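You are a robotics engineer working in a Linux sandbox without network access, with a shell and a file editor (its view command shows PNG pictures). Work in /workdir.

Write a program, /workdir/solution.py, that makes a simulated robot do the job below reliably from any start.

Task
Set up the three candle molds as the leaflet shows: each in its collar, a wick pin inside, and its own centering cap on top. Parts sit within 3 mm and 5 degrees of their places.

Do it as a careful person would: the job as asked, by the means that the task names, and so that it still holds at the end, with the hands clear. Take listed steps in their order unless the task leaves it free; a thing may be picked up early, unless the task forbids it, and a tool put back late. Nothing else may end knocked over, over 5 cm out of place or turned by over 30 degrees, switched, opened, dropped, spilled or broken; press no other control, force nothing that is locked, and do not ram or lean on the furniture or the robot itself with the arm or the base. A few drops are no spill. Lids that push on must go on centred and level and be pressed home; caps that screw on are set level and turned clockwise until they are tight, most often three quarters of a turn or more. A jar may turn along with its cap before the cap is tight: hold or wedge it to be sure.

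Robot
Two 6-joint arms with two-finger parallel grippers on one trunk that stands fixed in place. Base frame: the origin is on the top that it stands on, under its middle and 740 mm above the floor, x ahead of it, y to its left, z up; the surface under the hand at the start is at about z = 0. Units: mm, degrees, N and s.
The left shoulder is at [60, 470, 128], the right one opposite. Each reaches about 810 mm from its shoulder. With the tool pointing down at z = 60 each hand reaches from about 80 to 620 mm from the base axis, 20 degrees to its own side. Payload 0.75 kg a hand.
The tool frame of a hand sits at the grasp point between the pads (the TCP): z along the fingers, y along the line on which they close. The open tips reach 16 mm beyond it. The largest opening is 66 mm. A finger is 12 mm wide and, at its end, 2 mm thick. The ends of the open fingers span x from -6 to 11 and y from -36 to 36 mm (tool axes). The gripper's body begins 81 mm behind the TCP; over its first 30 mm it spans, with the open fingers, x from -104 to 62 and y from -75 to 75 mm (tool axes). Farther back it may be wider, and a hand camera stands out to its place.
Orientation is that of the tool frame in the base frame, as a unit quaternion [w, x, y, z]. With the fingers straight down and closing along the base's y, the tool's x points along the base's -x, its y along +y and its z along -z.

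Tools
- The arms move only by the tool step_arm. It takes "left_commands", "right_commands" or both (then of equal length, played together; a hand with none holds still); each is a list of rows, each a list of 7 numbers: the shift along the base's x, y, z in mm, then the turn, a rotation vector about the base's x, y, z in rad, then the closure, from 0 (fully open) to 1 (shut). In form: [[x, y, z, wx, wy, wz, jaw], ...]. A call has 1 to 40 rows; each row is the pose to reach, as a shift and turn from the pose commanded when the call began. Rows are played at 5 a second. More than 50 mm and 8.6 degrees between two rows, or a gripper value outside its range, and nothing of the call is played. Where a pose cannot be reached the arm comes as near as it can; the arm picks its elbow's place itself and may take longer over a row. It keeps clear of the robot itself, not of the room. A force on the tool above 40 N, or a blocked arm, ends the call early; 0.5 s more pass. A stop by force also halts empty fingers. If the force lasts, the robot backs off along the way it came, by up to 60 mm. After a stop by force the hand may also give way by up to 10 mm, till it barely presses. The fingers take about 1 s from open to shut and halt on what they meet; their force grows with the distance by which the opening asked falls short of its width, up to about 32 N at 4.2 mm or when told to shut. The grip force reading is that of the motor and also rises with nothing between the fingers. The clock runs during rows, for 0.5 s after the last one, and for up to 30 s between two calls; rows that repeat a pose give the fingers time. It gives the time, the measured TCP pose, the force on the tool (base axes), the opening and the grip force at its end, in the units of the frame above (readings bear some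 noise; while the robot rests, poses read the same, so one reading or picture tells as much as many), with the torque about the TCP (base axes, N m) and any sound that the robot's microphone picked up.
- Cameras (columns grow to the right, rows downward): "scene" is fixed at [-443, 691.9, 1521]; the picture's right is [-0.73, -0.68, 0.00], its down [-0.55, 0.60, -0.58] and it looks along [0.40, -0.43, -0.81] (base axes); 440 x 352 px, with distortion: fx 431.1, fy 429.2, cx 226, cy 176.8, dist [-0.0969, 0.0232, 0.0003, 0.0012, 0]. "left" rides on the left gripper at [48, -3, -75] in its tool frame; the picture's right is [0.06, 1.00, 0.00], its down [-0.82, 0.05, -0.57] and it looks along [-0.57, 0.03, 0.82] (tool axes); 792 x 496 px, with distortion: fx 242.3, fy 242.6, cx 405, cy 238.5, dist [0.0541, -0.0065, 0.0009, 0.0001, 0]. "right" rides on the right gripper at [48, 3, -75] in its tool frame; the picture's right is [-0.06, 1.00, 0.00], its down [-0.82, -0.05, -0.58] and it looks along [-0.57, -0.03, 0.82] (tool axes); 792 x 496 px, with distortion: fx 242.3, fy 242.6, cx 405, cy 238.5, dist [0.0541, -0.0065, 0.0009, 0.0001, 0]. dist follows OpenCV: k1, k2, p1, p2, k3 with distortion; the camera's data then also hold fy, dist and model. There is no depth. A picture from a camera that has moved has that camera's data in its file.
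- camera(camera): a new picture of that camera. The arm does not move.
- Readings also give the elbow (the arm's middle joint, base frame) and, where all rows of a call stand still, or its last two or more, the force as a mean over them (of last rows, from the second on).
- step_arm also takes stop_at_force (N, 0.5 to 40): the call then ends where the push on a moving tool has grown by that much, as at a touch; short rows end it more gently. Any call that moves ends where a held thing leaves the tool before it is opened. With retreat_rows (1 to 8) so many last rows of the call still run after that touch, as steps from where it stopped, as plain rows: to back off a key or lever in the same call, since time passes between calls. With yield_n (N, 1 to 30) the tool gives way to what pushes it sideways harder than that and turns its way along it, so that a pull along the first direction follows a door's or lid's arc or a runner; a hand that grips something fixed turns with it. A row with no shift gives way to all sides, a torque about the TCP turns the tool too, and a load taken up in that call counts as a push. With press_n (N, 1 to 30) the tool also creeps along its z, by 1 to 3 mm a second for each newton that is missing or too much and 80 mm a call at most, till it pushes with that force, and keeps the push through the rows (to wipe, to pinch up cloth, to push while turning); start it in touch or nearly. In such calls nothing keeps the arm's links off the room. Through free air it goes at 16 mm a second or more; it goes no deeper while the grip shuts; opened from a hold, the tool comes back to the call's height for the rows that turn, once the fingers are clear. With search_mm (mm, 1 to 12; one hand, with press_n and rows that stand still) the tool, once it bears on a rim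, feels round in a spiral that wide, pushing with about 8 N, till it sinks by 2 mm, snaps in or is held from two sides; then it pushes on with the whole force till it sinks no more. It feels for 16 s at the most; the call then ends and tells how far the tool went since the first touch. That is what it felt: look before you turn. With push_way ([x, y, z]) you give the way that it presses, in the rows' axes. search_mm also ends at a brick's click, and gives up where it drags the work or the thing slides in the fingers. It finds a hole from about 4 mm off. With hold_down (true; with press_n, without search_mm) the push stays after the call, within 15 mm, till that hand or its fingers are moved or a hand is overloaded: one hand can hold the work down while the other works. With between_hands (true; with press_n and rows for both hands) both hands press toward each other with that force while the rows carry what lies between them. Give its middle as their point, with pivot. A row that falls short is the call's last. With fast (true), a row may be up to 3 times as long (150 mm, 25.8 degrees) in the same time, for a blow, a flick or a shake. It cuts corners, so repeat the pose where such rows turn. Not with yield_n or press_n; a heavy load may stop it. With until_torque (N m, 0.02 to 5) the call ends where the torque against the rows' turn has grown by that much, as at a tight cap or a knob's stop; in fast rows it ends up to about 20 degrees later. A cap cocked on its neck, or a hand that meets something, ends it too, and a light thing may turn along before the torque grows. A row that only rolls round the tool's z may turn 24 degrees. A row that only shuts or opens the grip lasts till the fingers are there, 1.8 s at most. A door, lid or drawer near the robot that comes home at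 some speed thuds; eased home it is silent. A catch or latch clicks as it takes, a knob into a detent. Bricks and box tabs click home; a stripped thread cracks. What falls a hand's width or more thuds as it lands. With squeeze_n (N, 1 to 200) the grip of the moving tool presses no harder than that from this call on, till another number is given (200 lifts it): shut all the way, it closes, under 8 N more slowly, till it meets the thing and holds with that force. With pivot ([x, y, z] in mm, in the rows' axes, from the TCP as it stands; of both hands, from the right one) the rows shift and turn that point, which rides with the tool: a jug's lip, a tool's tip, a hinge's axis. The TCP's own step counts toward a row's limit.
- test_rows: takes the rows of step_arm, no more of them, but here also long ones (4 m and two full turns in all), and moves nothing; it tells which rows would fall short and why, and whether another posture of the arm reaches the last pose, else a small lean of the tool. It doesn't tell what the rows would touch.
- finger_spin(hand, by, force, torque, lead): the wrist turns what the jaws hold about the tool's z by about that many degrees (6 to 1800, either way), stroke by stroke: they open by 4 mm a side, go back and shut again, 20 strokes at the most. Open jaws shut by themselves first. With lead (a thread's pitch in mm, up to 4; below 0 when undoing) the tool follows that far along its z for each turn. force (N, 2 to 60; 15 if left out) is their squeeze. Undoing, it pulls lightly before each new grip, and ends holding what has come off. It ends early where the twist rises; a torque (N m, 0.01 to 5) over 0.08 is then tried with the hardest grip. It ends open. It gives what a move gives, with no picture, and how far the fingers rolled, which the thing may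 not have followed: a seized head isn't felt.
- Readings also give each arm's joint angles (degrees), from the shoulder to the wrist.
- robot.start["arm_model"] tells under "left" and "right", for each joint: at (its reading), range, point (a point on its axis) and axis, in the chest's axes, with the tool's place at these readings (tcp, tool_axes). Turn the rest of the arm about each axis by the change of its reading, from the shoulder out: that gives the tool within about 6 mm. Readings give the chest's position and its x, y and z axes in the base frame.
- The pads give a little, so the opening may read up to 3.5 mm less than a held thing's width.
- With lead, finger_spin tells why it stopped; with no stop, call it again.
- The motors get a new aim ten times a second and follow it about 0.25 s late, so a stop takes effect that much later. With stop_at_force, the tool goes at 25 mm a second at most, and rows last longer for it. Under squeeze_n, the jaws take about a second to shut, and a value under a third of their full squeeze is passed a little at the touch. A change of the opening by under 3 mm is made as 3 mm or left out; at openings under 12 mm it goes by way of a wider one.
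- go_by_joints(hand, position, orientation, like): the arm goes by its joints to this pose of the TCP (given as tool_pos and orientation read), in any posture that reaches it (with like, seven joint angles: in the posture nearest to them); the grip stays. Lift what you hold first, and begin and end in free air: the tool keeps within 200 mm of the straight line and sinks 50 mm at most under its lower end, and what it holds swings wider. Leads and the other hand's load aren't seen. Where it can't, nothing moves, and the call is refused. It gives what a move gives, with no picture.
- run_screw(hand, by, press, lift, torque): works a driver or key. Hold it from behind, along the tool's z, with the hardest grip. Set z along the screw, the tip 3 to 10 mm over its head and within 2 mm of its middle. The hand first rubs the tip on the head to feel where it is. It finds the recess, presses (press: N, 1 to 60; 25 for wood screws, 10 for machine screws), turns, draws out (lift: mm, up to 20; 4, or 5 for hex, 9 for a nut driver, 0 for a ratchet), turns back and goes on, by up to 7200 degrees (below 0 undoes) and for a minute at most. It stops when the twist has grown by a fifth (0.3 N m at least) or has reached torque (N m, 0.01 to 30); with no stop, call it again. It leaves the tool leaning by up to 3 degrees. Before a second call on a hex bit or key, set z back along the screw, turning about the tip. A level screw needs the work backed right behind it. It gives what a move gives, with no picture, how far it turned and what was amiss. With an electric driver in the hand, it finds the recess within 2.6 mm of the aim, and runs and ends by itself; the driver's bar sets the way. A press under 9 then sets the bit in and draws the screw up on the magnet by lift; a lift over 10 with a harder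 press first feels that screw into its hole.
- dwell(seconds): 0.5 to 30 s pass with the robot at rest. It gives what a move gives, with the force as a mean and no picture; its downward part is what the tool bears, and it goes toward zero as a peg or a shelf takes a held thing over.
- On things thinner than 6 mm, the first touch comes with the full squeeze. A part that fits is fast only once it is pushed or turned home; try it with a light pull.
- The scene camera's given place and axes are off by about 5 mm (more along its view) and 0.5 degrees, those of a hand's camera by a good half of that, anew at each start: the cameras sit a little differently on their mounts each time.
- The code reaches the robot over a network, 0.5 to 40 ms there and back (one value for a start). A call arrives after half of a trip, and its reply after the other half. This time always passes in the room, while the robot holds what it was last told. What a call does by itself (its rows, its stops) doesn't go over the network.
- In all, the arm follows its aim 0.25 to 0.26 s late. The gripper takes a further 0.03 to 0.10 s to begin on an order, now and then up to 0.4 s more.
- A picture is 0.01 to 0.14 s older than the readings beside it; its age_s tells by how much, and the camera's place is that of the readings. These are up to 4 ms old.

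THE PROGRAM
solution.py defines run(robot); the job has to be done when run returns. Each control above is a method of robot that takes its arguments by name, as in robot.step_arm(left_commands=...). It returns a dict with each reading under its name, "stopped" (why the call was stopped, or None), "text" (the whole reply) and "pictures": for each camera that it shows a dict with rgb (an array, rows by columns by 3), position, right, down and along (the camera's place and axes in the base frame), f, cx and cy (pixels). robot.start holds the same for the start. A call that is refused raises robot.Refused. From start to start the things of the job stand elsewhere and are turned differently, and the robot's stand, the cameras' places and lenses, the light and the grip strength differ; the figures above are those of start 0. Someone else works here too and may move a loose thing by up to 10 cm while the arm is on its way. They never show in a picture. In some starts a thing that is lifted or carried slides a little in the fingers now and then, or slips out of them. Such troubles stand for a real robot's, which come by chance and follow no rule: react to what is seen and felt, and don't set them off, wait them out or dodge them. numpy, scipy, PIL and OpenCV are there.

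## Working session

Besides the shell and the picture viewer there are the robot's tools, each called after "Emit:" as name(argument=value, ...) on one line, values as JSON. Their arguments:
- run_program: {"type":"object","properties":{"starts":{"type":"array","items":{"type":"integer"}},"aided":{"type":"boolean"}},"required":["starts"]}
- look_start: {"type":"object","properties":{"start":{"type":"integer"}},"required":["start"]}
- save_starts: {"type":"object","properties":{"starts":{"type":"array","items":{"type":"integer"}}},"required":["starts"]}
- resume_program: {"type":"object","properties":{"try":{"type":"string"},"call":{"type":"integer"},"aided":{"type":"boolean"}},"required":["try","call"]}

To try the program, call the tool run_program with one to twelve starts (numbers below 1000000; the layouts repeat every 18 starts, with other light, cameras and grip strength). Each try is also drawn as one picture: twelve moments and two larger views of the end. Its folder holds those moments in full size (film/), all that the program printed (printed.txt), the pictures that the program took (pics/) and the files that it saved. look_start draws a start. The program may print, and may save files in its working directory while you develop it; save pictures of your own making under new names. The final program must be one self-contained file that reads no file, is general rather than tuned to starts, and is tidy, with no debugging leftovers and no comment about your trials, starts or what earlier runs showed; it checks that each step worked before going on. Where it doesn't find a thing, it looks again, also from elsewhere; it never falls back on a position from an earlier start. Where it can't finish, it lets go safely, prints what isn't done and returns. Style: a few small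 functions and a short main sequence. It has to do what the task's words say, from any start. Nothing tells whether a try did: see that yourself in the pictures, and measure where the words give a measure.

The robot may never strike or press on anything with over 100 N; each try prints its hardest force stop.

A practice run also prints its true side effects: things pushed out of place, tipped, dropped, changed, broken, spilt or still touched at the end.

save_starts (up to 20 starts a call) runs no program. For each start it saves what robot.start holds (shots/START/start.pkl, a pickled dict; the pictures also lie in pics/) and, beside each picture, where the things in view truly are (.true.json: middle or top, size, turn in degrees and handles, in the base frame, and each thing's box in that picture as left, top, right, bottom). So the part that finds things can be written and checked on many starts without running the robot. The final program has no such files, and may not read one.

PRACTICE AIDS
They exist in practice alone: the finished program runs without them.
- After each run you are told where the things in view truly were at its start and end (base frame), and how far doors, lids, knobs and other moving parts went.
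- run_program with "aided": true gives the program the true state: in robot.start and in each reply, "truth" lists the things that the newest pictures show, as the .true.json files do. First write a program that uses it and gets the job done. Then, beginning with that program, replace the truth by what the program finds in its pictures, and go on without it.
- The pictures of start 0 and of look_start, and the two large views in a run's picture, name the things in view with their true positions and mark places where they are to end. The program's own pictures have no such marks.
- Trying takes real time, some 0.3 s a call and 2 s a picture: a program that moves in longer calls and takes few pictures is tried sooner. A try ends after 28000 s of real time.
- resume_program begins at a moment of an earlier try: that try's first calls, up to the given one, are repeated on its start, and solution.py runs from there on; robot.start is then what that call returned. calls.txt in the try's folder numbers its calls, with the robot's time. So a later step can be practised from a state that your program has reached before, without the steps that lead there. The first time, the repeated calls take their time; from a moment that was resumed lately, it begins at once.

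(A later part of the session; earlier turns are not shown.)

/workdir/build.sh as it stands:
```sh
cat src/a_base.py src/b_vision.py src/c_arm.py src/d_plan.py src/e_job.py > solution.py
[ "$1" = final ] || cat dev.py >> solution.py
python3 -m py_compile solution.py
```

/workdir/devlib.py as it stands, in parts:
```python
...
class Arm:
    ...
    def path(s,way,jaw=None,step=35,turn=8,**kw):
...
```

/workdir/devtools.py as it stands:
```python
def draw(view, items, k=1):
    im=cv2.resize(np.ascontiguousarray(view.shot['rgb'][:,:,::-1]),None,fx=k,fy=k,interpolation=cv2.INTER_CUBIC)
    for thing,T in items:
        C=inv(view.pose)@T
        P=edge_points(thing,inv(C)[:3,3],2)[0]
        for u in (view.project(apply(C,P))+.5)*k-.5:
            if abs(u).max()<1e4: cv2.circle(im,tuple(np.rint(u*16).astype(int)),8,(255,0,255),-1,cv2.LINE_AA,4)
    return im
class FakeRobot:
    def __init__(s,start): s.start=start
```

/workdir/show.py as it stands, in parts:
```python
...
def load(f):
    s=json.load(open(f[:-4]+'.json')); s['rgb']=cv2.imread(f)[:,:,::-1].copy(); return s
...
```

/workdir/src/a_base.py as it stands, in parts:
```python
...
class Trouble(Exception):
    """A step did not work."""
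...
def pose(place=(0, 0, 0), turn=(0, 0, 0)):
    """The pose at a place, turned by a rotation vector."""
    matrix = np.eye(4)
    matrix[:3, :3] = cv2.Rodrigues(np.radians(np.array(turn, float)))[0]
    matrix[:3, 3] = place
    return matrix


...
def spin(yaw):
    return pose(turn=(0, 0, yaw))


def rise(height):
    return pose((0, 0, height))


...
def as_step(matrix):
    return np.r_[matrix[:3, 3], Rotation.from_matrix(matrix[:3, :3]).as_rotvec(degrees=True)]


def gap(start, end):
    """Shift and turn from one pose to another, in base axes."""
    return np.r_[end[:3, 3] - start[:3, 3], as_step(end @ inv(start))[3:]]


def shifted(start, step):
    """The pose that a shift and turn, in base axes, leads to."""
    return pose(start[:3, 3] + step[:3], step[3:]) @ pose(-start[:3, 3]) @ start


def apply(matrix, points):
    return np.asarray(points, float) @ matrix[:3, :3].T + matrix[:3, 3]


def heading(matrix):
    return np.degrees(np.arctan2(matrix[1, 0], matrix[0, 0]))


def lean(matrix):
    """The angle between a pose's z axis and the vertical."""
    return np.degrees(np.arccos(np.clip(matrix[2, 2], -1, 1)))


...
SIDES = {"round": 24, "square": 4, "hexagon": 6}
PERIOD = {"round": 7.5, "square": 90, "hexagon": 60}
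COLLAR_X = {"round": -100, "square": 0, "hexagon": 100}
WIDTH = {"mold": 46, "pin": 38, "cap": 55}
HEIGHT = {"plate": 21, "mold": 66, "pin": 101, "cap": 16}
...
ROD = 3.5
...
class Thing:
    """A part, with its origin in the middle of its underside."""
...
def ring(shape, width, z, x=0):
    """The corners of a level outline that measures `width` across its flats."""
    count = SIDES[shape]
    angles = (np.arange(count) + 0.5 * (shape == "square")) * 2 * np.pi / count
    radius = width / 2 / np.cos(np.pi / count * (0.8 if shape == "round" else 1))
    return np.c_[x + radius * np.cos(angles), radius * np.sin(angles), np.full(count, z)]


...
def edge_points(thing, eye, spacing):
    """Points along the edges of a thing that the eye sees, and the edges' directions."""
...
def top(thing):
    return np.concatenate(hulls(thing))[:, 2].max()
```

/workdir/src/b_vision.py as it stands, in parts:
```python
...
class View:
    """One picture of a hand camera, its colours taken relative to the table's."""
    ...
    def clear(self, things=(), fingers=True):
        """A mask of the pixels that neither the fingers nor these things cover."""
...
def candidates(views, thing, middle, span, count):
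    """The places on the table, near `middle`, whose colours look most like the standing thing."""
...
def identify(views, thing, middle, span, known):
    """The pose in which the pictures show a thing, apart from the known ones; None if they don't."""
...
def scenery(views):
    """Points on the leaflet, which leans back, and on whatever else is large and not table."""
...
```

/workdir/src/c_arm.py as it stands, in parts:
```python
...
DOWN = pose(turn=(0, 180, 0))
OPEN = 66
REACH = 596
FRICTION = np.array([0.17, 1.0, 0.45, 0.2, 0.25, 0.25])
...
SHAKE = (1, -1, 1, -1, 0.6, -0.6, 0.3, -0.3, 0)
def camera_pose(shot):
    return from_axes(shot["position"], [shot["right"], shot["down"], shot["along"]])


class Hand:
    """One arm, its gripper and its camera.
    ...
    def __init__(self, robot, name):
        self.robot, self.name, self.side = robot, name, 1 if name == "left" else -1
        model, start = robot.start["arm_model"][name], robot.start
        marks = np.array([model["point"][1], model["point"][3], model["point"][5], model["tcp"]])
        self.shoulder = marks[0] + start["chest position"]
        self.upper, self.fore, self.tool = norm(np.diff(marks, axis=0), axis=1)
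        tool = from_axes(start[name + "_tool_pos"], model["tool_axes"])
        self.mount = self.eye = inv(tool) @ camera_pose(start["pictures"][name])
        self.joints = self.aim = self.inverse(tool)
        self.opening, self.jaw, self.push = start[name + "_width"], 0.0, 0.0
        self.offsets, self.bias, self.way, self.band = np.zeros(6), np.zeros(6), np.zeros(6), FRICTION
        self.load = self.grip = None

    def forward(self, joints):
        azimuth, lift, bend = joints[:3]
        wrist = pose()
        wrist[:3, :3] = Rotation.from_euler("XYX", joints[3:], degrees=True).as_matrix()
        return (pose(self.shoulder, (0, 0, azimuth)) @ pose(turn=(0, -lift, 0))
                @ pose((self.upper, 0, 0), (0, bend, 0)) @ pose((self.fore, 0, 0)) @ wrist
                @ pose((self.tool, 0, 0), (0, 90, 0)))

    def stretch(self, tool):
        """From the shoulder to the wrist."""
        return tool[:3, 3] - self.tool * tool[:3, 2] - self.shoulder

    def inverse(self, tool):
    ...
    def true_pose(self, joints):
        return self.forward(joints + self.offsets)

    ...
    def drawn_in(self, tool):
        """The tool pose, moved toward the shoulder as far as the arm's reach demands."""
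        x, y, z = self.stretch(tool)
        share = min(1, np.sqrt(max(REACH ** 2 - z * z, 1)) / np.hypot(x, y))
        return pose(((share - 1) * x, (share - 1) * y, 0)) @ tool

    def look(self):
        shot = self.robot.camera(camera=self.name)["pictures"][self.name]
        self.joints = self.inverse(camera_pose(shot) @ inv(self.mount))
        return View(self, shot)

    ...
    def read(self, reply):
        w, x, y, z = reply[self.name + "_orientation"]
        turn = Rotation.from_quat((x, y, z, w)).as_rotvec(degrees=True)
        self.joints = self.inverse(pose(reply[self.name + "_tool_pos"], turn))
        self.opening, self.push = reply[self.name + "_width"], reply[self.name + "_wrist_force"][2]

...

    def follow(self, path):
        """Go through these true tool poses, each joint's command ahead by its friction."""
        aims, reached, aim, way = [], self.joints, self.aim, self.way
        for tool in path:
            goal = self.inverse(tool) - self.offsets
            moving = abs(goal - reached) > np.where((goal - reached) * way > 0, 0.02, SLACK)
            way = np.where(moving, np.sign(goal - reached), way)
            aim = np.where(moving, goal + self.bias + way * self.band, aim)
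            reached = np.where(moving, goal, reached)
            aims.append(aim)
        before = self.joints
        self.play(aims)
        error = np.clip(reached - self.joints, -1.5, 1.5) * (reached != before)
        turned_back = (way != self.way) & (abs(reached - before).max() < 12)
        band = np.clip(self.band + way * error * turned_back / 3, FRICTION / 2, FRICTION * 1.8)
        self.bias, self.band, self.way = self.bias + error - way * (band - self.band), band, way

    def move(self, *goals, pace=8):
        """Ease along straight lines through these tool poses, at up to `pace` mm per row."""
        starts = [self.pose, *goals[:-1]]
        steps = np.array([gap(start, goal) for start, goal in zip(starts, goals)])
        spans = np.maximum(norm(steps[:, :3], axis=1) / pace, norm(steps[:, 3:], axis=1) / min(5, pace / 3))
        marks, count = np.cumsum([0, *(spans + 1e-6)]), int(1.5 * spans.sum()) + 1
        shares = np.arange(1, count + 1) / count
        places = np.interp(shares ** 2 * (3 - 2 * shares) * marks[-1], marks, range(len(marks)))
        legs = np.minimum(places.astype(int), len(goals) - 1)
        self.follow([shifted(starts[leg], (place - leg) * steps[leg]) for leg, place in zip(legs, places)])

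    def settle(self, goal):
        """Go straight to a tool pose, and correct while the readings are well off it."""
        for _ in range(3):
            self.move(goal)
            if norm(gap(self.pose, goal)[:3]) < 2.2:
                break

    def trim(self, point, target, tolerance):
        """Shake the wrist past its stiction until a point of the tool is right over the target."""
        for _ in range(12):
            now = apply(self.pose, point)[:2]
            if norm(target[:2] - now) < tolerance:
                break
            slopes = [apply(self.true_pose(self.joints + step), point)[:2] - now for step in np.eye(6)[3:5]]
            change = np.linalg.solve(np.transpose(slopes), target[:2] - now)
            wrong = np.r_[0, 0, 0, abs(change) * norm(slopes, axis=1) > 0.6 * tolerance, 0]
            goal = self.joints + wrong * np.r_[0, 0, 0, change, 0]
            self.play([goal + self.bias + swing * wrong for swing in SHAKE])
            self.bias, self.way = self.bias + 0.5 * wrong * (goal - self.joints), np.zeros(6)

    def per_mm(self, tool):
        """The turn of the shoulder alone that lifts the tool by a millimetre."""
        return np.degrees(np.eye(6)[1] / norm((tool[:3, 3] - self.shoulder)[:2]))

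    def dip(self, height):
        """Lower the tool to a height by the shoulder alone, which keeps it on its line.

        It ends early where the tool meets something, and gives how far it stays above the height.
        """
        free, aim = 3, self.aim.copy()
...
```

```bash
cd /workdir && python3 - <<'EOF'
s=open('src/c_arm.py').read()
s=s.replace('''        self.offsets, self.bias, self.way, self.band = np.zeros(6), np.zeros(6), np.zeros(6), FRICTION
''','''        self.offsets, self.bias, self.way, self.band = np.zeros(6), SAG, np.zeros(6), FRICTION
''').replace('SLACK =','SAG = np.array([0, 0.9, -0.2, 0, 0, 0])\nSLACK =',1)
a=s.index('    def look(self)'); b=s.index('    def follow(self')
s=s[:a]+'''    def note(self, tool):
        """Take in a reading of the tool's pose."""
        self.joints = self.inverse(tool)
        if self.load:
            self.load.pose = self.pose @ inv(self.grip)

    def look(self):
        shot = self.robot.camera(camera=self.name)["pictures"][self.name]
        self.note(camera_pose(shot) @ inv(self.mount))
        return View(self, shot)

    def call(self, control, aim, **arguments):
        """Run a control that leaves the arm commanded to `aim`."""
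        try:
            reply = control(**arguments)
        except self.robot.Refused as refusal:
            raise Trouble(f"the {self.name} arm refused: {refusal}") from None
        w, x, y, z = reply[self.name + "_orientation"]
        self.note(pose(reply[self.name + "_tool_pos"], Rotation.from_quat((x, y, z, w)).as_rotvec(degrees=True)))
        self.opening, self.push = reply[self.name + "_width"], reply[self.name + "_wrist_force"][2]
        self.aim = self.joints if reply["stopped"] else aim
        if reply["stopped"]:
            raise Trouble(f"the {self.name} arm stopped: {reply['stopped']}")

    def wake(self):
        """Command a pose outright, since rows are only steps from the last command."""
        tool = self.drawn_in(rise(20) @ pose(self.pose[:3, 3]) @ DOWN)
        self.call(self.robot.go_by_joints, self.inverse(tool), hand=self.name,
                  position=tool[:3, 3].tolist(), orientation=[0, 0, 1, 0])

    def play(self, aims):
        """Command these joint angles, one set per row; a step too long for a row gets several."""
        queue = []
        for last, aim in zip([self.aim, *aims], aims):
            count = 1 + int(strides(self.forward(last), self.forward(aim), 45, 8))
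            queue += list(np.linspace(last, aim, count + 1)[1:])
        for index in range(0, len(queue), 40):
            part = queue[index:index + 40]
            steps = [gap(self.forward(self.aim), self.forward(aim)) for aim in part]
            rows = [[*step[:3].tolist(), *np.radians(step[3:]).tolist(), self.jaw] for step in steps]
            self.call(self.robot.step_arm, part[-1], **{self.name + "_commands": rows})

'''+s[b:]
a=s.index('    def move(self')
s=s[:a]+'''    def move(self, *goals, pace=8):
        """Ease along straight lines through these tool poses, at up to `pace` mm per row."""
        starts = [self.pose, *goals[:-1]]
        marks = np.cumsum([0] + [strides(*leg, pace, min(6, pace / 2.5)) + 1e-6 for leg in zip(starts, goals)])
        shares = np.linspace(0, 1, int(1.3 * marks[-1]) + 2)[1:]
        places = np.interp(shares ** 2 * (3 - 2 * shares) * marks[-1], marks, range(len(marks)))
        legs = np.minimum(places.astype(int), len(goals) - 1)
        self.follow([shifted(starts[leg], (place - leg) * gap(starts[leg], goals[leg]))
                     for leg, place in zip(legs, places)])

    def settle(self, goal):
        """Go straight to a tool pose, and correct while the readings are well off it."""
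        for _ in range(3):
            self.move(goal)
            if strides(self.pose, goal, 2.2, 0.8) < 1:
                break

    def swung(self, joints, height):
        """The joint angles after a turn of the shoulder alone that lifts the tool by a height."""
        radius = norm((self.true_pose(joints)[:3, 3] - self.shoulder)[:2])
        return joints + np.degrees(height / radius) * np.eye(6)[1]

    def trim(self, target, tolerance):
        """Shake the wrist past its stiction until a dip would bring the load right onto a point."""
        def miss(joints):
            height = target[2] - (self.true_pose(joints) @ inv(self.grip))[2, 3]
            return (self.true_pose(self.swung(joints, height)) @ inv(self.grip))[:2, 3] - target[:2]

        for _ in range(12):
            now = miss(self.joints)
            if norm(now) < tolerance:
                break
            slopes = [miss(self.joints + step) - now for step in np.eye(6)[3:5]]
            change = np.linalg.solve(np.transpose(slopes), -now)
            wrong = np.r_[0, 0, 0, abs(change) * norm(slopes, axis=1) > 0.6 * tolerance, 0]
            goal = self.joints + wrong * np.r_[0, 0, 0, change, 0]
            self.play([goal + self.bias + swing * wrong for swing in SHAKE])
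            self.bias, self.way = self.bias + 0.5 * wrong * (goal - self.joints), np.zeros(6)

    def dip(self, height, force=5):
        """Lower the tool to a height by the shoulder alone, which keeps it on its line.

        It ends early where the tool meets something, and gives how far it stays above the height.
        """
        free, aim = 3, self.aim.copy()
        aim[1] = min(aim[1], self.joints[1] + self.bias[1] - 0.7 * self.band[1])
        for _ in range(16):
            before = self.pose[2, 3]
            step = np.clip(before - height, 1.5, 3)
            if before - height < 0.8:
                break
            aim = self.swung(aim, -step)
            self.play([aim])
            if before - self.pose[2, 3] > 0.75 * step:
                free, self.way[1] = min(self.push, free + 1), -1
                self.bias = np.r_[self.bias[0], aim[1] - self.joints[1] + self.band[1], self.bias[2:]]
            elif self.push > free + force:
                break
        return self.pose[2, 3] - height

    def set_jaws(self, opening):
        """Open or shut the jaws, with the arm at ease."""
        rest, self.way = self.joints + self.bias, np.zeros(6)
        if self.load:
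            self.play([rest])
        self.jaw = 1 - opening / OPEN
        self.play([rest] * 8)

'''
open('src/c_arm.py','w').write(s)
s=open('src/a_base.py').read()
s=s.replace('''def shifted(''','''def strides(start, end, shift, turn):
    """How many steps of at most this shift and turn lead from one pose to another."""
    step = gap(start, end)
    return max(norm(step[:3]) / shift, norm(step[3:]) / turn)


def shifted(''')
open('src/a_base.py','w').write(s)
EOF
cat > src/d_plan.py <<'EOF'

# ---------------------------------------------------------------- planning

PAD = np.array([2.7, 0, 16])
GRIP_Z = {"mold": 48, "pin": 78, "cap": 5}
GRIPPER = np.array([[[-5, -42, 0], [10, 42, 16]], [[-17, -54, -25], [18, 54, 0]],
                    [[-32, -68, -60], [26, 68, -25]], [[-36, -76, -200], [36, 76, -60]],
                    [[30, -22, -115], [64, 22, -62]], [[-104, -32, -200], [-30, 32, -81]]])


def turns(thing):
    """The turns that leave a part's outline the same."""
    return [spin(yaw) for yaw in np.arange(0, 360, max(PERIOD[thing.shape], 15))]


def styles(thing):
    """The ways to hold a part: tool poses in its frame, each with a cost for its tilt."""
    return [((tilt / 13) ** 2, rise(GRIP_Z[thing.kind]) @ pose(turn=(0, -tilt, 0)) @ DOWN @ pose(-PAD))
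            for tilt in (0, 10, 20)]


def posts(hands):
    """Points on the mast and on the arms' bases."""
    sizes = [((0, 0, 0), 95, 90), ((0, 0, 0), 55, 500)]
    sizes += [(hand.shoulder * (1, 1, 0), *size) for hand in hands for size in ((185, 15), (130, 150))]
    return np.concatenate([ring("round", width, z) + place for place, width, z in sizes])


def outline_from_above(thing):
    return apply(thing.pose, edge_points(thing, apply(inv(thing.pose), (0, 0, 1e5)), 8)[0])


def lowest(frame, boxes):
    """The height of the boxes' lowest corner."""
    return frame[2, 3] + (boxes * frame[2, :3]).min(1).sum(1).min()


def headroom(frame, boxes, points, margin):
    """How far the boxes have to rise to pass over all the points by a margin."""
    near = points[norm(points[:, :2] - frame[:2, 3], axis=1) < 250]
    local, up = apply(inv(frame), near)[:, None], frame[2, :3] + 1e-7
    ends = (local - boxes[:, 0] + margin) / up, (local - boxes[:, 1] - margin) / up
    enter, leave = np.minimum(*ends).max(2), np.maximum(*ends).min(2)
    return leave[enter < leave].max(initial=-np.inf)


def strain(hand, tool, lift):
    """The cost of the posture for working at a tool pose and rising from it; infinite if there's none."""
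    far = max(norm(hand.stretch(rise(height) @ tool)) for height in (0, lift))
    if far > REACH or lowest(tool, GRIPPER) < 1:
        return np.inf
    _, _, bend, twist, pitch, roll = hand.inverse(tool)
    if bend > 158 or abs(twist) > 75 or not 15 < pitch < 122 or abs(roll) > 155:
        return np.inf
    return max(far - 560, 0) / 12 + (roll / 100) ** 2 + abs(twist) / 40


def best_turn(hand, thing, place, grip, lift, points):
    """The cheapest of the equal ways to hold a thing at a place: its cost and the turn."""
    best = (np.inf, None)
    for cost, turn in sorted(((strain(hand, place @ turn @ grip, lift), turn) for turn in turns(thing)), key=first):
        if cost < best[0]:
            cost += sum(price for margin, price in ((0, np.inf), (6, 6), (13, 2), (22, 1))
                        if headroom(place @ turn @ grip, GRIPPER, points, margin) > 0)
            best = min(best, (cost, turn), key=first)
    return best


def raised(hand, tool, points):
    """The tool pose, lifted till the gripper and its load pass over everything."""
    bodies = [(np.eye(4), GRIPPER)]
    if hand.load:
        half = 0.58 * WIDTH[hand.load.kind] + 4
        bodies.append((inv(hand.grip), np.array([[[-half, -half, 0], [half, half, HEIGHT[hand.load.kind]]]])))
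    for _ in range(3):
        tool = hand.drawn_in(tool)
        need = max(max(headroom(tool @ frame, boxes, points, 14), 14 - lowest(tool @ frame, boxes))
                   for frame, boxes in bodies)
        if need < 1:
            break
        tool = rise(min(need, 330 - tool[2, 3])) @ tool
    return hand.drawn_in(tool)


def route(hand, goal, points):
    """Tool poses that lead to the goal. A load stays as low as it can, if need be by a detour."""
    start, end, options = hand.joints + hand.offsets, hand.inverse(goal), []
    shares = np.linspace(0, 1, 5 + int(max(strides(hand.pose, goal, 16, 8), abs(end - start).max() / 8)))
    aside = np.cross(gap(hand.pose, goal)[:3], (0, 0, 1))
    floors = np.maximum(np.interp(shares, (0, 1), (hand.pose[2, 3], goal[2, 3])), 140) * (not hand.load)
    floors[[0, -1]] = np.maximum(floors[[0, -1]], (hand.pose[2, 3], goal[2, 3]))
    for detour in (0, 0.15, -0.15, 0.3, -0.3, 0.5, -0.5):
        line = [pose(detour * np.sin(np.pi * share) * aside) @ hand.forward(start + share * (end - start))
                for share in shares]
        line = [raised(hand, rise(floor - tool[2, 3]) @ tool, points) for tool, floor in zip(line, floors)]
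        heights = maximum_filter1d([tool[2, 3] for tool in line], 3)
        line = [hand.drawn_in(rise(height - tool[2, 3]) @ tool) for tool, height in zip(line, heights)]
        cramped = min(norm(hand.stretch(tool)) for tool in line) < 110 or heights.max() > 325
        options.append(((heights - floors).mean() * (1 + abs(detour)) + 30 * abs(detour) + 1000 * cramped, line))
        if options[0][0] < 5:
            break
    return [*min(options, key=first)[1], goal]


def station(hand, place, tilt=0, yaw=0):
    """The tool pose at a place, pointing down and facing away from the shoulder."""
    x, y, _ = place - hand.shoulder
    return hand.drawn_in(pose(place, (0, 0, np.degrees(np.arctan2(y, x)) + yaw)) @ pose(turn=(0, -tilt, 0)) @ DOWN)


def lookout(hand, azimuth, radius):
    """A tool pose from which the camera overlooks the table."""
    return station(hand, hand.shoulder * (1, 1, 0) + apply(spin(azimuth * hand.side), (radius, 0, 280)), -14)

EOF
cat > src/e_job.py <<'EOF'

# ---------------------------------------------------------------- the bench

SEAT_Z = {"mold": 10, "pin": 4, "cap": 56}
LIFT = {"mold": 11, "pin": 62, "cap": 49}
ENTRIES = {"mold": [(11, 7)], "pin": [(62, 56)], "cap": [(42, 30)]}
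LOOKOUTS = ((8, 250), (-15, 380), (-40, 250), (-40, 380), (-65, 380), (-90, 250))
OFFSET_SPREAD = np.array([2, 0.6, 0.7, 3, 1.3, 2.3])


class Bench:
    """The two hands and what is known of the things on the table."""

    def __init__(self, robot):
        self.hands = [Hand(robot, name) for name in ("left", "right")]
        self.plate = Thing("plate")
        self.parts = [Thing(kind, "round" if kind == "pin" else shape) for kind in SEAT_Z for shape in SIDES]
        self.fixed = posts(self.hands)

    def known(self, *but):
        return [thing for thing in (self.plate, *self.parts) if thing.pose is not None and thing not in but]

    def obstacles(self, *but):
        return np.concatenate([self.fixed, *map(outline_from_above, self.known(*but))])

    def stack(self, shape):
        """The parts that are already in place at a collar."""
        return [part for part in self.parts if part.seat == shape]

    def base(self, kind, shape):
        """What a part is set into or onto."""
        return self.plate if kind == "mold" else self.stack(shape)[0]

    def seat(self, kind, shape):
        return self.base(kind, shape).pose @ pose((COLLAR_X[shape] * (kind == "mold"), 0, SEAT_Z[kind]))


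def travel(bench, hand, goal):
    hand.move(*route(hand, goal, bench.obstacles(hand.load)), pace=14 if hand.load else 28)


def park(bench, hand):
    if strides(hand.pose, lookout(hand, *LOOKOUTS[0]), 40, 20) > 1:
        travel(bench, hand, lookout(hand, *LOOKOUTS[0]))


def take_turn(bench, hand):
    """Get the other hand out of this one's way."""
    park(bench, bench.hands[hand is bench.hands[0]])


def look_from(bench, hand, goal):
    travel(bench, hand, goal)
    return hand.look()


def measure(bench, view, thing, doubt, least=0.3):
    """Correct a thing's pose from a picture."""
    mask = view.clear([other for other in bench.known(thing) if top(other) > top(thing) + 1
                       and thing is not view.hand.load])
    for scale in (1, 2.5):
        quality, seen = fit(view, thing, thing.pose, scale * np.array(doubt), mask, tries=3)
        if quality > least:
            thing.pose = seen
            return
    raise Trouble(f"the {thing} is not where it should be")


def measure_load(bench, view):
    hand = view.hand
    measure(bench, view, hand.load, (2, 2, 2, 2))
    hand.grip = inv(hand.load.pose) @ hand.pose


# ---------------------------------------------------------------- the survey

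def calibrate_camera(view):
    """Find how a camera sits on its mount from the fingers in its picture."""
    hand, fingers = view.hand, Thing("fingers", view.opening)
    quality, tool = fit(view, fingers, hand.pose, (3, 3, 0.25, 0.25), view.clear(fingers=False), tries=5)
    if quality > 0.6:
        hand.eye = inv(tool) @ view.pose


def adjust(bench, sights):
    """Find the joint offsets and the plate's pose that best explain these fits of the plate."""
    seen = [(view, inv(view.pose) @ place) for view, place in sights]

    def errors(values):
        for hand, shares in zip(bench.hands, values[3:].reshape(2, 6)):
            hand.offsets = shares * OFFSET_SPREAD
        bench.plate.pose = pose((*values[:2], 0), (0, 0, values[2]))
        misses = [as_step(inv(bench.plate.pose) @ view.pose @ place) for view, place in seen]
        return np.r_[values[3:], np.ravel(np.array(misses) / (1.5, 1.5, 1.5, 0.6, 0.4, 0.3))]

    start = np.r_[sights[0][1][:2, 3], heading(sights[0][1]), np.zeros(12)]
    errors(least_squares(errors, start, loss="soft_l1", f_scale=2).x)


def calibrate_arms(bench, views):
    """Find the plate, and calibrate both arms on it."""
    plate, fits = bench.plate, []
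    for view in views:
        for _, guess in candidates([view], plate, (220, 0), (350, 450), 1):
            fits.append(max(((*fit(view, plate, guess @ spin(yaw), (6, 12, 3, 3), view.clear(), 3), view)
                             for yaw in (0, 180)), key=first))
    fits = sorted((found for found in fits if found[0] > 0.4), key=first, reverse=True)
    if fits:
        adjust(bench, [(view, place) for _, place, view in fits if strides(place, fits[0][1], 70, 12) < 1])
        fits = [(*fit(view, plate, plate.pose, (2, 2, 1, 1), view.clear(), 3), view) for view in views]
        adjust(bench, [(view, place) for quality, place, view in fits if quality > 0.75 * max(map(first, fits))
                       or quality > 0.45])


def overlook(bench, shift):
    """Pictures of the whole table by both hands; `shift` varies the points of view."""
    views = []
    for hand in bench.hands:
        take_turn(bench, hand)
        views += [look_from(bench, hand, lookout(hand, azimuth - shift, radius)) for azimuth, radius in LOOKOUTS]
    return views


def find_parts(bench, views, middle=(240, 0), span=(380, 720)):
    for part in bench.parts:
        if part.pose is None:
            part.pose = identify(views, part, middle, span, bench.known())


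def survey(bench):
    for hand in bench.hands:
        hand.wake()
        hand.move(hand.drawn_in(rise(270 - hand.pose[2, 3]) @ hand.pose), pace=25)
    for hand in bench.hands:
        calibrate_camera(look_from(bench, hand, lookout(hand, *LOOKOUTS[0])))
    views = []
    for shift in (0, 10, 18):
        if bench.plate.pose is None:
            views += overlook(bench, shift)
            calibrate_arms(bench, views)
    if bench.plate.pose is None:
        raise Trouble("the plate was not found")
    shoulders = np.array([hand.shoulder[:2] for hand in bench.hands])
    points = scenery(views)
    bench.fixed = np.r_[bench.fixed, points[norm(points[:, None, :2] - shoulders, axis=2).min(1) > 260]]
    for hand in bench.hands[::-1]:
        take_turn(bench, hand)
        for x, yaw in ((-60, -25), (60, 25)):
            views.append(look_from(bench, hand, station(hand, apply(bench.plate.pose, (x, 0, 175)), yaw=yaw)))
    calibrate_arms(bench, views)
    find_parts(bench, views)


def search(bench, part, near):
    """Look for a part: round the place where it was last seen, then all over the table."""
    if near is not None:
        hand = min(bench.hands, key=lambda hand: norm((near - hand.shoulder)[:2]))
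        take_turn(bench, hand)
        views = []
        for yaw in (0, 60, -60):
            views.append(look_from(bench, hand, station(hand, near * (1, 1, 0) + (0, 0, 210), yaw=yaw)))
            find_parts(bench, views, near, (220, 220))
            if part.pose is not None:
                return
    for shift in (10, 0):
        find_parts(bench, overlook(bench, shift))
        if part.pose is not None:
            return
    raise Trouble(f"the {part} was not found")


# ---------------------------------------------------------------- handling

def ease(bench, part, place, lift, points):
    """The cost of holding a part at a place, by hand and style."""
    return np.array([[best_turn(hand, part, place, grip, lift, points)[0] + cost / 2
                      for cost, grip in styles(part)] for hand in bench.hands])


def free_spots(bench, points):
    """Poses on the bare table, those first that both hands reach best."""
    spots = np.mgrid[60:500:20, -300:301:20, 0:1].reshape(3, -1).T
    spots = [spot for spot in spots if norm(points[:, :2] - spot[:2], axis=1).min() > 55]
    spots.sort(key=lambda spot: max(norm(spot - hand.shoulder) for hand in bench.hands))
    return [pose(spot) for spot in spots[:60:2]]


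def plan(bench, part, shape):
    """The cheapest way to a part's seat: its cost, the hand and style, and a spot to stop at, if needed."""
    points = bench.obstacles(part, *bench.stack(shape))
    landing = ease(bench, part, bench.seat(part.kind, shape), LIFT[part.kind] + 15, points)
    points = bench.obstacles(part)
    taking = ease(bench, part, part.pose, 35, points)
    options = [((taking + landing).min(), taking + landing, None)]
    if options[0][0] > 14:
        for spot in free_spots(bench, points):
            stop = ease(bench, part, spot, 35, points)
            way = norm(gap(part.pose, spot)[:3]) + norm(gap(spot, bench.seat(part.kind, shape))[:3])
            options.append(((taking + stop).min() + (stop + landing).min() + 8 + way / 200, taking + stop, spot))
    cost, costs, spot = min(options, key=first)
    hand, style = np.unravel_index(costs.argmin(), costs.shape)
    return cost, bench.hands[hand], styles(part)[style][1], spot


def backed(hand, tool, distance):
    return hand.drawn_in(tool @ rise(-distance))


def pick(bench, hand, part, style):
    """Take hold of a part, looking again till it is seen where the hand expects it."""
    above = HEIGHT[part.kind] - GRIP_Z[part.kind]
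    turn = best_turn(hand, part, part.pose, style, 35, bench.obstacles(part))[1]
    take_turn(bench, hand)
    travel(bench, hand, backed(hand, part.pose @ turn @ style, above + 45))
    for look in range(4):
        expected = part.pose
        measure(bench, hand.look(), part, (3, 1.5, 0.8, 3))
        if look and strides(expected, part.pose, 3, 4) < 1:
            break
        hand.move(backed(hand, part.pose @ turn @ style, above + 12), pace=14)
    hand.settle(backed(hand, part.pose @ turn @ style, above + 6))
    hand.settle(part.pose @ turn @ style)
    hand.set_jaws(0)
    if abs(hand.opening - (ROD if part.kind == "pin" else WIDTH[part.kind])) > 5:
        raise Trouble(f"the fingers missed the {part}")
    hand.load, hand.grip = part, inv(part.pose) @ hand.pose
    hand.move(hand.drawn_in(rise(15) @ hand.pose))
    measure_load(bench, hand.look())


def approach(bench, hand, place, lift, points):
    """Carry the load to above a place, and give the turn in which it is to land there."""
    turn = best_turn(hand, hand.load, place, hand.grip, lift, points)[1]
    if turn is None:
        raise Trouble(f"the {hand.load} can't be set down as it is held")
    travel(bench, hand, hand.drawn_in(rise(lift + 7) @ place @ turn @ hand.grip))
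    return turn


def release(hand):
    part = hand.load
    hand.set_jaws(OPEN)
    hand.load = None
    hand.move(backed(hand, hand.pose, HEIGHT[part.kind] - GRIP_Z[part.kind] + 35), pace=12)


def set_down(bench, hand, spot):
    part = hand.load
    turn = approach(bench, hand, spot, 10, bench.obstacles(part))
    measure_load(bench, hand.look())
    landing = spot @ turn @ hand.grip
    hand.settle(rise(4) @ landing)
    hand.dip(landing[2, 3] - 8)
    release(hand)
    measure(bench, hand.look(), part, (3, 3, 2, 3))


def insert(bench, hand, shape):
    part, kind = hand.load, hand.load.kind
    turn = approach(bench, hand, bench.seat(kind, shape), LIFT[kind] + 15, bench.obstacles(part, *bench.stack(shape)))
    view = hand.look()
    measure_load(bench, view)
    measure(bench, view, bench.base(kind, shape), (2, 1.5, 0.7, 1.5))
    seat = bench.seat(kind, shape)
    landing = seat @ turn @ hand.grip
    for entry, inside in ENTRIES[kind]:
        hand.settle(hand.true_pose(hand.swung(hand.inverse(rise(entry) @ landing) - hand.offsets, 6 + LIFT[kind] - entry)))
        hand.trim(apply(seat, (0, 0, entry)), 0.5)
        if hand.dip(landing[2, 3] + inside) > 2.5:
            raise Trouble(f"the {part} did not go in")
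    hand.move(rise(1.5) @ landing, pace=4)
    if hand.dip(landing[2, 3] - 4) > 6.5:
        raise Trouble(f"the {part} did not go all the way down")
    release(hand)
    part.seat, part.pose = shape, seat @ turn
    view = hand.look()
    measure(bench, view, part, (1.5, 2, 1, 1.5), 0.1)


def run(robot):
    bench = Bench(robot)
    survey(bench)
    for kind in SEAT_Z:
        for shape in SIDES:
            while not any(part.kind == kind for part in bench.stack(shape)):
                parts = [part for part in bench.parts if part.kind == kind and not part.seat and (kind == "pin" or part.shape == shape)]
                cost, hand, style, spot, part = min(((*plan(bench, part, shape), part) for part in parts), key=first)
                print("PLAN", part, shape, cost, hand.name, lean(style @ DOWN), None if spot is None else spot[:2, 3])
                pick(bench, hand, part, style)
                if spot is None:
                    insert(bench, hand, shape)
                else:
                    set_down(bench, hand, spot)
    for hand in bench.hands:
        park(bench, hand)
EOF
cat > dev.py <<'EOF'


# ======== dev only ========
import pickle as _pk, os as _os, copy as _cp, traceback as _tb, time as _tm, builtins as _bi
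np.set_printoptions(suppress=True, precision=1, linewidth=200)
_LOG=open('log.txt','w'); _fits=[]; _n=[0]; _t=[0]; _calls=[0]; _truth={}; _depth=[0]; _T0=_tm.time(); _aim=[None]
def log(*a): _LOG.write(f'{_t[0]:6.1f} c{_calls[0]:<4}'+'  '*_depth[0]+' '.join(f'{x:.2f}' if isinstance(x,float) else str(x) for x in a)+'\n'); _LOG.flush()
def print(*a): log('PRINT',*a); a[0]=='PLAN' or _bi.print(*a)
_look=Hand.look; _fit=fit; _run=run; _call=Hand.call
def _l(self):
    v=_look(self); _n[0]+=1; _calls[0]+=1; v.n=_n[0]; log('[pic',v.n,self.name,']'); return v
Hand.look=_l
def _c(self,control,aim,**k):
    def ctl(**k):
        _calls[0]+=1; r=control(**k); _t[0]=r['t']
        for line in r['text'].split('\n'):
            if 'short' in line or 'sound' in line or 'heard' in line or 'stopped' in line: log('!!',line)
        return r
    _call(self,ctl,aim,**k)
    if _aim[0] is not None and self.load: log('.',gap(_aim[0],self.load.pose),'F',self.push,'w',self.opening)
Hand.call=_c
def fit(view,thing,guess,doubt,mask,*a,**k):
    out=_fit(view,thing,guess,doubt,mask,*a,**k)
    if hasattr(view,'n'):
        h=view.hand
        _fits.append(dict(n=view.n,hand=h.name,cam=view.pose,eye=h.eye,opening=view.opening,kind=thing.kind,shape=thing.shape,seat=thing.seat,guess=guess,doubt=doubt,mask=cv2.imencode('.png',(mask>0).astype(np.uint8))[1],out=out,held=thing is h.load,ctx=_ctx[-1]))
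        if _ctx[-1] not in('calibrate_arms','find_parts'): log('fit',thing,'held' if thing is h.load else '',thing.seat or '','q',float(out[0]),gap(guess,out[1]))
    return out
_ctx=['']
def _wrap(name,show=lambda *a:(),after=lambda r,*a:()):
    f=globals()[name]
    def g(*a,**k):
        log(name.upper(),*show(*a)); _depth[0]+=1; _ctx.append(name); t=_tm.time()
        try:
            r=f(*a,**k); x=after(r,*a)
            if x or _tm.time()-t>8: log('->',*x,f'({_tm.time()-t:.0f}s)')
            return r
        except Trouble as e: log('TROUBLE',e); raise
        finally: _depth[0]-=1; _ctx.pop(); _aim[0]=None if name in('insert','set_down') else _aim[0]
    globals()[name]=g
_wrap('calibrate_arms',after=lambda r,b,v:(None if b.plate.pose is None else as_step(b.plate.pose),*[h.offsets for h in b.hands]))
_wrap('find_parts',after=lambda r,b,*a:[f'{p}:{None if p.pose is None else p.pose[:3,3].round()}' for p in b.parts if not p.seat])
_wrap('pick',lambda b,h,p,s:(h.name,p,p.pose[:3,3]),lambda r,b,h,p,s:('width',h.opening))
_wrap('insert',lambda b,h,s:(h.name,h.load,s)); _wrap('set_down',lambda b,h,s:(h.name,h.load,s[:3,3])); _wrap('search',lambda b,p,n:(p,n))
_wrap('plan',lambda b,p,s:(p,s),lambda r,*a:(float(r[0]),))
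def _m(name):
    f=getattr(Hand,name)
    def g(self,*a,**k):
        if name=='trim': _aim[0]=pose(a[0])@spin(heading(self.load.pose))
        if _aim[0] is not None: log(name)
        r=f(self,*a,**k)
        if name=='dip': log('dip ->',float(r),'F',self.push)
        if name=='settle': log('settled',gap(a[0],self.pose))
        return r
    setattr(Hand,name,g)
for _k in('trim','dip','settle','set_jaws'): _m(_k)
def run(robot):
    try: _run(robot)
    except Exception: log(_tb.format_exc()); _bi.print(_tb.format_exc()[-300:])
    finally: _pk.dump(_fits,open('fits.pkl','wb')); log('END real',_tm.time()-_T0)
EOF
sh build.sh
cat > tmp/off.py <<'EOF'
"""offline check of survey + planning on saved survey data"""
import sys,pickle,glob,time
sys.path.insert(0,'.')
exec(''.join(open(f'src/{n}.py').read() for n in('a_base','b_vision','c_arm','d_plan','e_job')))
from devtools import FakeRobot
np.set_printoptions(suppress=True,precision=1,linewidth=200)
def bench_of(s):
    start,log=pickle.load(open(glob.glob(f'runs/01[34]_start{s}/survey.pkl')[0],'rb'))
    b=Bench(FakeRobot(start)); V=[]; T={}
    for name,tag,shot,opening,tr in log:
        h=b.hands[name=='right']; h.note(camera_pose(shot)@inv(h.mount)); h.opening=opening; V.append(View(h,shot))
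        if len(V) in(1,9): calibrate_camera(V[-1])
        for t in tr: T[(t['name'],tuple(np.round(t['centre'])))]=t
    calibrate_arms(b,V); p=scenery(V); sh=np.array([h.shoulder[:2] for h in b.hands])
    b.fixed=np.r_[b.fixed,p[norm(p[:,None,:2]-sh,axis=2).min(1)>260]]
    find_parts(b,V)
    return b,V,list(T.values())
if __name__=='__main__':
  for s in map(int,sys.argv[1:]):
    t0=time.time(); b,V,T=bench_of(s); t1=time.time(); out=[]
    err=[min(norm(p.pose[:2,3]-t['centre'][:2]) for t in T if t['name'].endswith(p.kind) and (p.kind=='pin' or p.shape in t['name'])) if p.pose is not None else -1 for p in b.parts]
    pickle.dump(([(h.offsets,h.eye) for h in b.hands],[t.pose for t in (b.plate,*b.parts)],b.fixed),open(f'tmp/bench{s}.pkl','wb'))
    for kind in SEAT_Z:
        for shape in SIDES:
            for k in range(3):
                parts=[p for p in b.parts if p.kind==kind and not p.seat and (kind=='pin' or p.shape==shape)]
                cost,hand,style,spot,part=min(((*plan(b,p,shape),p) for p in parts),key=first)
                out.append(f'{kind[0]}{shape[0]}:{hand.name[0]}{lean(style@DOWN):.0f}/{cost:.0f}'+('' if spot is None else f'@{spot[0,3]:.0f},{spot[1,3]:.0f}'))
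                if spot is None: part.pose=b.seat(kind,shape); part.seat=shape; break
                part.pose=spot
    print(s,f'{t1-t0:.0f}s {time.time()-t1:.0f}s maxerr {max(err):.0f} min {min(err):.0f}',*out)
EOF
(OMP_NUM_THREADS=1 python3 tmp/off.py $(seq 18 26) > tmp/o1 &  OMP_NUM_THREADS=1 python3 tmp/off.py $(seq 27 35) > tmp/o2; wait); cat tmp/o1 tmp/o2
```

```text
18 17s 7s maxerr 9 min 2 mr:r0/0 ms:r0/0 mh:r0/1 pr:r0/0 ps:r10/1 ph:l10/1 cr:l0/11@160,60 cr:r0/0 cs:l20/5 ch:l0/0
19 18s 5s maxerr 10 min 5 mr:r10/1 ms:r0/0 mh:r0/0 pr:l0/0 ps:r20/2 ph:l0/14@140,40 ph:r0/0 cr:l0/0 cs:l10/1 ch:l0/12@120,100 ch:r10/1
20 19s 4s maxerr 4 min 2 mr:r0/11@200,-40 mr:l0/0 ms:r10/2 mh:r0/0 pr:l0/0 ps:l0/0 ph:r0/0 cr:l0/0 cs:l0/1 ch:l10/3
21 20s 2s maxerr 7 min 2 mr:r0/0 ms:r20/3 mh:r0/12@160,-60 mh:l0/1 pr:r0/1 ps:l0/0 ph:l10/1 cr:l10/1 cs:l0/0 ch:l0/0
22 19s 1s maxerr 7 min 4 mr:r10/1 ms:r0/0 mh:r0/0 pr:l0/0 ps:l10/1 ph:l20/3 cr:l0/0 cs:l0/0 ch:l10/5
23 21s 1s maxerr 8 min 5 mr:r0/0 ms:r10/1 mh:r0/12@260,-20 mh:l0/1 pr:l10/1 ps:l0/0 ph:l20/5 cr:l0/0 cs:l0/0 ch:l0/0
24 21s 1s maxerr 7 min 1 mr:r10/1 ms:r0/0 mh:r0/0 pr:l0/0 ps:r0/0 ph:l20/4 cr:l0/0 cs:l0/0 ch:l20/5
25 19s 2s maxerr 6 min 1 mr:r10/12@340,20 mr:l0/0 ms:r10/1 mh:r0/0 pr:l0/0 ps:l0/0 ph:r0/0 cr:l0/0 cs:l0/0 ch:l0/0
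26 17s 5s maxerr 4 min 0 mr:l0/3 ms:r0/0 mh:r0/0 pr:l10/1 ps:r10/1 ph:l10/11@200,-60 ph:r0/0 cr:l0/0 cs:l20/5 ch:l0/11@160,-20 ch:r0/0
27 18s 1s maxerr 8 min 2 mr:l20/3 ms:l0/0 mh:l0/0 pr:r0/0 ps:r0/0 ph:l0/0 cr:r0/0 cs:r0/3 ch:r20/4
28 17s 2s maxerr 5 min 2 mr:r0/0 ms:r10/1 mh:r0/10@280,0 mh:l0/0 pr:r0/0 ps:l0/0 ph:r0/10@280,0 ph:l0/0 cr:r0/0 cs:l0/0 ch:l0/0
29 17s 7s maxerr 5 min 0 mr:r0/0 ms:r0/0 mh:r0/1 pr:r0/0 ps:r0/0 ph:l0/11@240,0 ph:r0/0 cr:r20/3 cs:l0/11@200,40 cs:r0/0 ch:r20/5
30 20s 2s maxerr 10 min 3 mr:r20/3 ms:r10/2 mh:r0/1 pr:l0/0 ps:l0/0 ph:r10/1 cr:l0/0 cs:l0/1 ch:l0/1
31 19s 5s maxerr 9 min 6 mr:r10/1 ms:r0/0 mh:r0/0 pr:l0/0 ps:r0/0 ph:l0/11@180,-20 ph:r0/0 cr:l0/0 cs:l10/2 ch:l0/11@140,-60 ch:r0/0
32 21s 8s maxerr 8 min 3 mr:r0/0 ms:r0/0 mh:r0/0 pr:r0/0 ps:r0/0 ph:l10/1 cr:l0/12@120,100 cr:r10/1 cs:l10/3 ch:l0/0
33 17s 5s maxerr 3 min 0 mr:r0/11@160,-40 mr:l0/0 ms:r10/1 mh:r10/1 pr:l0/0 ps:l0/0 ph:r0/0 cr:l0/0 cs:l0/0 ch:l10/1
34 18s 5s maxerr 4 min 1 mr:r0/0 ms:r20/4 mh:r0/12@140,60 mh:l0/0 pr:l0/0 ps:l0/0 ph:r0/12@120,40 ph:l0/0 cr:l0/0 cs:l0/0 ch:l0/1
35 19s 2s maxerr 10 min 3 mr:r0/0 ms:r0/0 mh:r0/1 pr:l0/0 ps:r0/0 ph:r0/0 cr:l0/0 cs:l20/5 ch:l0/13@120,120 ch:r10/3
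```

```bash
cd /workdir
sh build.sh
```

```text
(no output)
```

Emit:
run_program(starts=[1,2], aided=true)

```text
start 1: the program ran to its end; ended at 155 s after 84 calls; force stops 0; side effects: mold square is still touched; picture: runs/015_start1/film.png
truly, at the start (base frame, mm): pouring plate middle [240.0, -35.0, 11.0], turned -99.0 degrees; round mold middle [433.0, -184.0, 33.0], turned -48.0 degrees; wick pin middle [410.0, -3.0, 51.0], turned -151.0 degrees; round centering cap middle [301.0, 190.0, 8.0], turned -90.0 degrees; square mold middle [286.0, -274.0, 33.0], turned -5.0 degrees; wick pin middle [113.0, 351.0, 51.0], turned -124.0 degrees; square centering cap middle [190.0, 214.0, 8.0], turned -108.0 degrees; hexagon mold middle [397.0, -91.0, 33.0], turned 144.0 degrees; wick pin middle [119.0, 85.0, 51.0], turned 92.0 degrees; hexagon centering cap middle [424.0, 162.0, 8.0], turned -9.0 degrees; leaflet middle [620.0, -107.0, 133.0], turned -100.0 degrees
truly, at the end (base frame, mm): pouring plate middle [240.0, -35.0, 11.0], turned -99.0 degrees; round mold middle [256.0, 64.0, 43.0], turned -55.0 degrees; wick pin middle [410.0, -3.0, 51.0], turned -151.0 degrees; round centering cap middle [301.0, 190.0, 8.0], turned -90.0 degrees; square mold middle [240.0, -34.0, 74.0], turned -9.0 degrees; wick pin middle [113.0, 351.0, 51.0], turned -124.0 degrees; square centering cap middle [190.0, 214.0, 8.0], turned -108.0 degrees; hexagon mold middle [397.0, -91.0, 33.0], turned 144.0 degrees; wick pin middle [119.0, 85.0, 51.0], turned 92.0 degrees; hexagon centering cap middle [424.0, 162.0, 8.0], turned -9.0 degrees; leaflet middle [620.0, -107.0, 133.0], turned -100.0 degrees

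    measure(bench, view, bench.base(kind, shape), (2, 1.5, 0.7, 1.5))
    ~~~~~~~^^^^^^^^^^^^^^^^^^^^^^^^^^^^^^^^^^^^^^^^^^^^^^^^^^^^^^^^^^
  File "solution.py", line 816, in measure
    raise Trouble(f"the {thing} is not where it should be")
<run_path>.Trouble: the plate is not where it should be

start 2: the program ran to its end; ended at 212 s after 116 calls; force stops 0; side effects: mold square is still touched; picture: runs/015_start2/film.png
truly, at the start (base frame, mm): pouring plate middle [306.0, 58.0, 11.0], turned -89.0 degrees; round mold middle [340.0, -349.0, 33.0], turned 130.0 degrees; wick pin middle [176.0, 188.0, 51.0], turned 164.0 degrees; round centering cap middle [218.0, 313.0, 8.0], turned -155.0 degrees; square mold middle [419.0, -57.0, 33.0], turned -130.0 degrees; wick pin middle [311.0, 420.0, 51.0], turned -117.0 degrees; square centering cap middle [119.0, 41.0, 8.0], turned 160.0 degrees; hexagon mold middle [299.0, -212.0, 33.0], turned 172.0 degrees; wick pin middle [210.0, -152.0, 51.0], turned 174.0 degrees; hexagon centering cap middle [412.0, 312.0, 8.0], turned 137.0 degrees; leaflet middle [638.0, 41.0, 133.0], turned -70.0 degrees
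truly, at the end (base frame, mm): pouring plate middle [306.0, 58.0, 11.0], turned -89.0 degrees; round mold middle [306.0, 158.0, 43.0], turned -157.0 degrees; wick pin middle [176.0, 188.0, 51.0], turned 164.0 degrees; round centering cap middle [218.0, 313.0, 8.0], turned -155.0 degrees; square mold middle [306.0, 60.0, 79.0], turned -89.0 degrees; wick pin middle [311.0, 420.0, 51.0], turned -117.0 degrees; square centering cap middle [119.0, 41.0, 8.0], turned 160.0 degrees; hexagon mold middle [299.0, -212.0, 33.0], turned 172.0 degrees; wick pin middle [210.0, -152.0, 51.0], turned 174.0 degrees; hexagon centering cap middle [412.0, 312.0, 8.0], turned 137.0 degrees; leaflet middle [638.0, 41.0, 133.0], turned -70.0 degrees

    measure(bench, view, bench.base(kind, shape), (2, 1.5, 0.7, 1.5))
    ~~~~~~~^^^^^^^^^^^^^^^^^^^^^^^^^^^^^^^^^^^^^^^^^^^^^^^^^^^^^^^^^^
  File "solution.py", line 816, in measure
    raise Trouble(f"the {thing} is not where it should be")
<run_path>.Trouble: the plate is not where it should be
```

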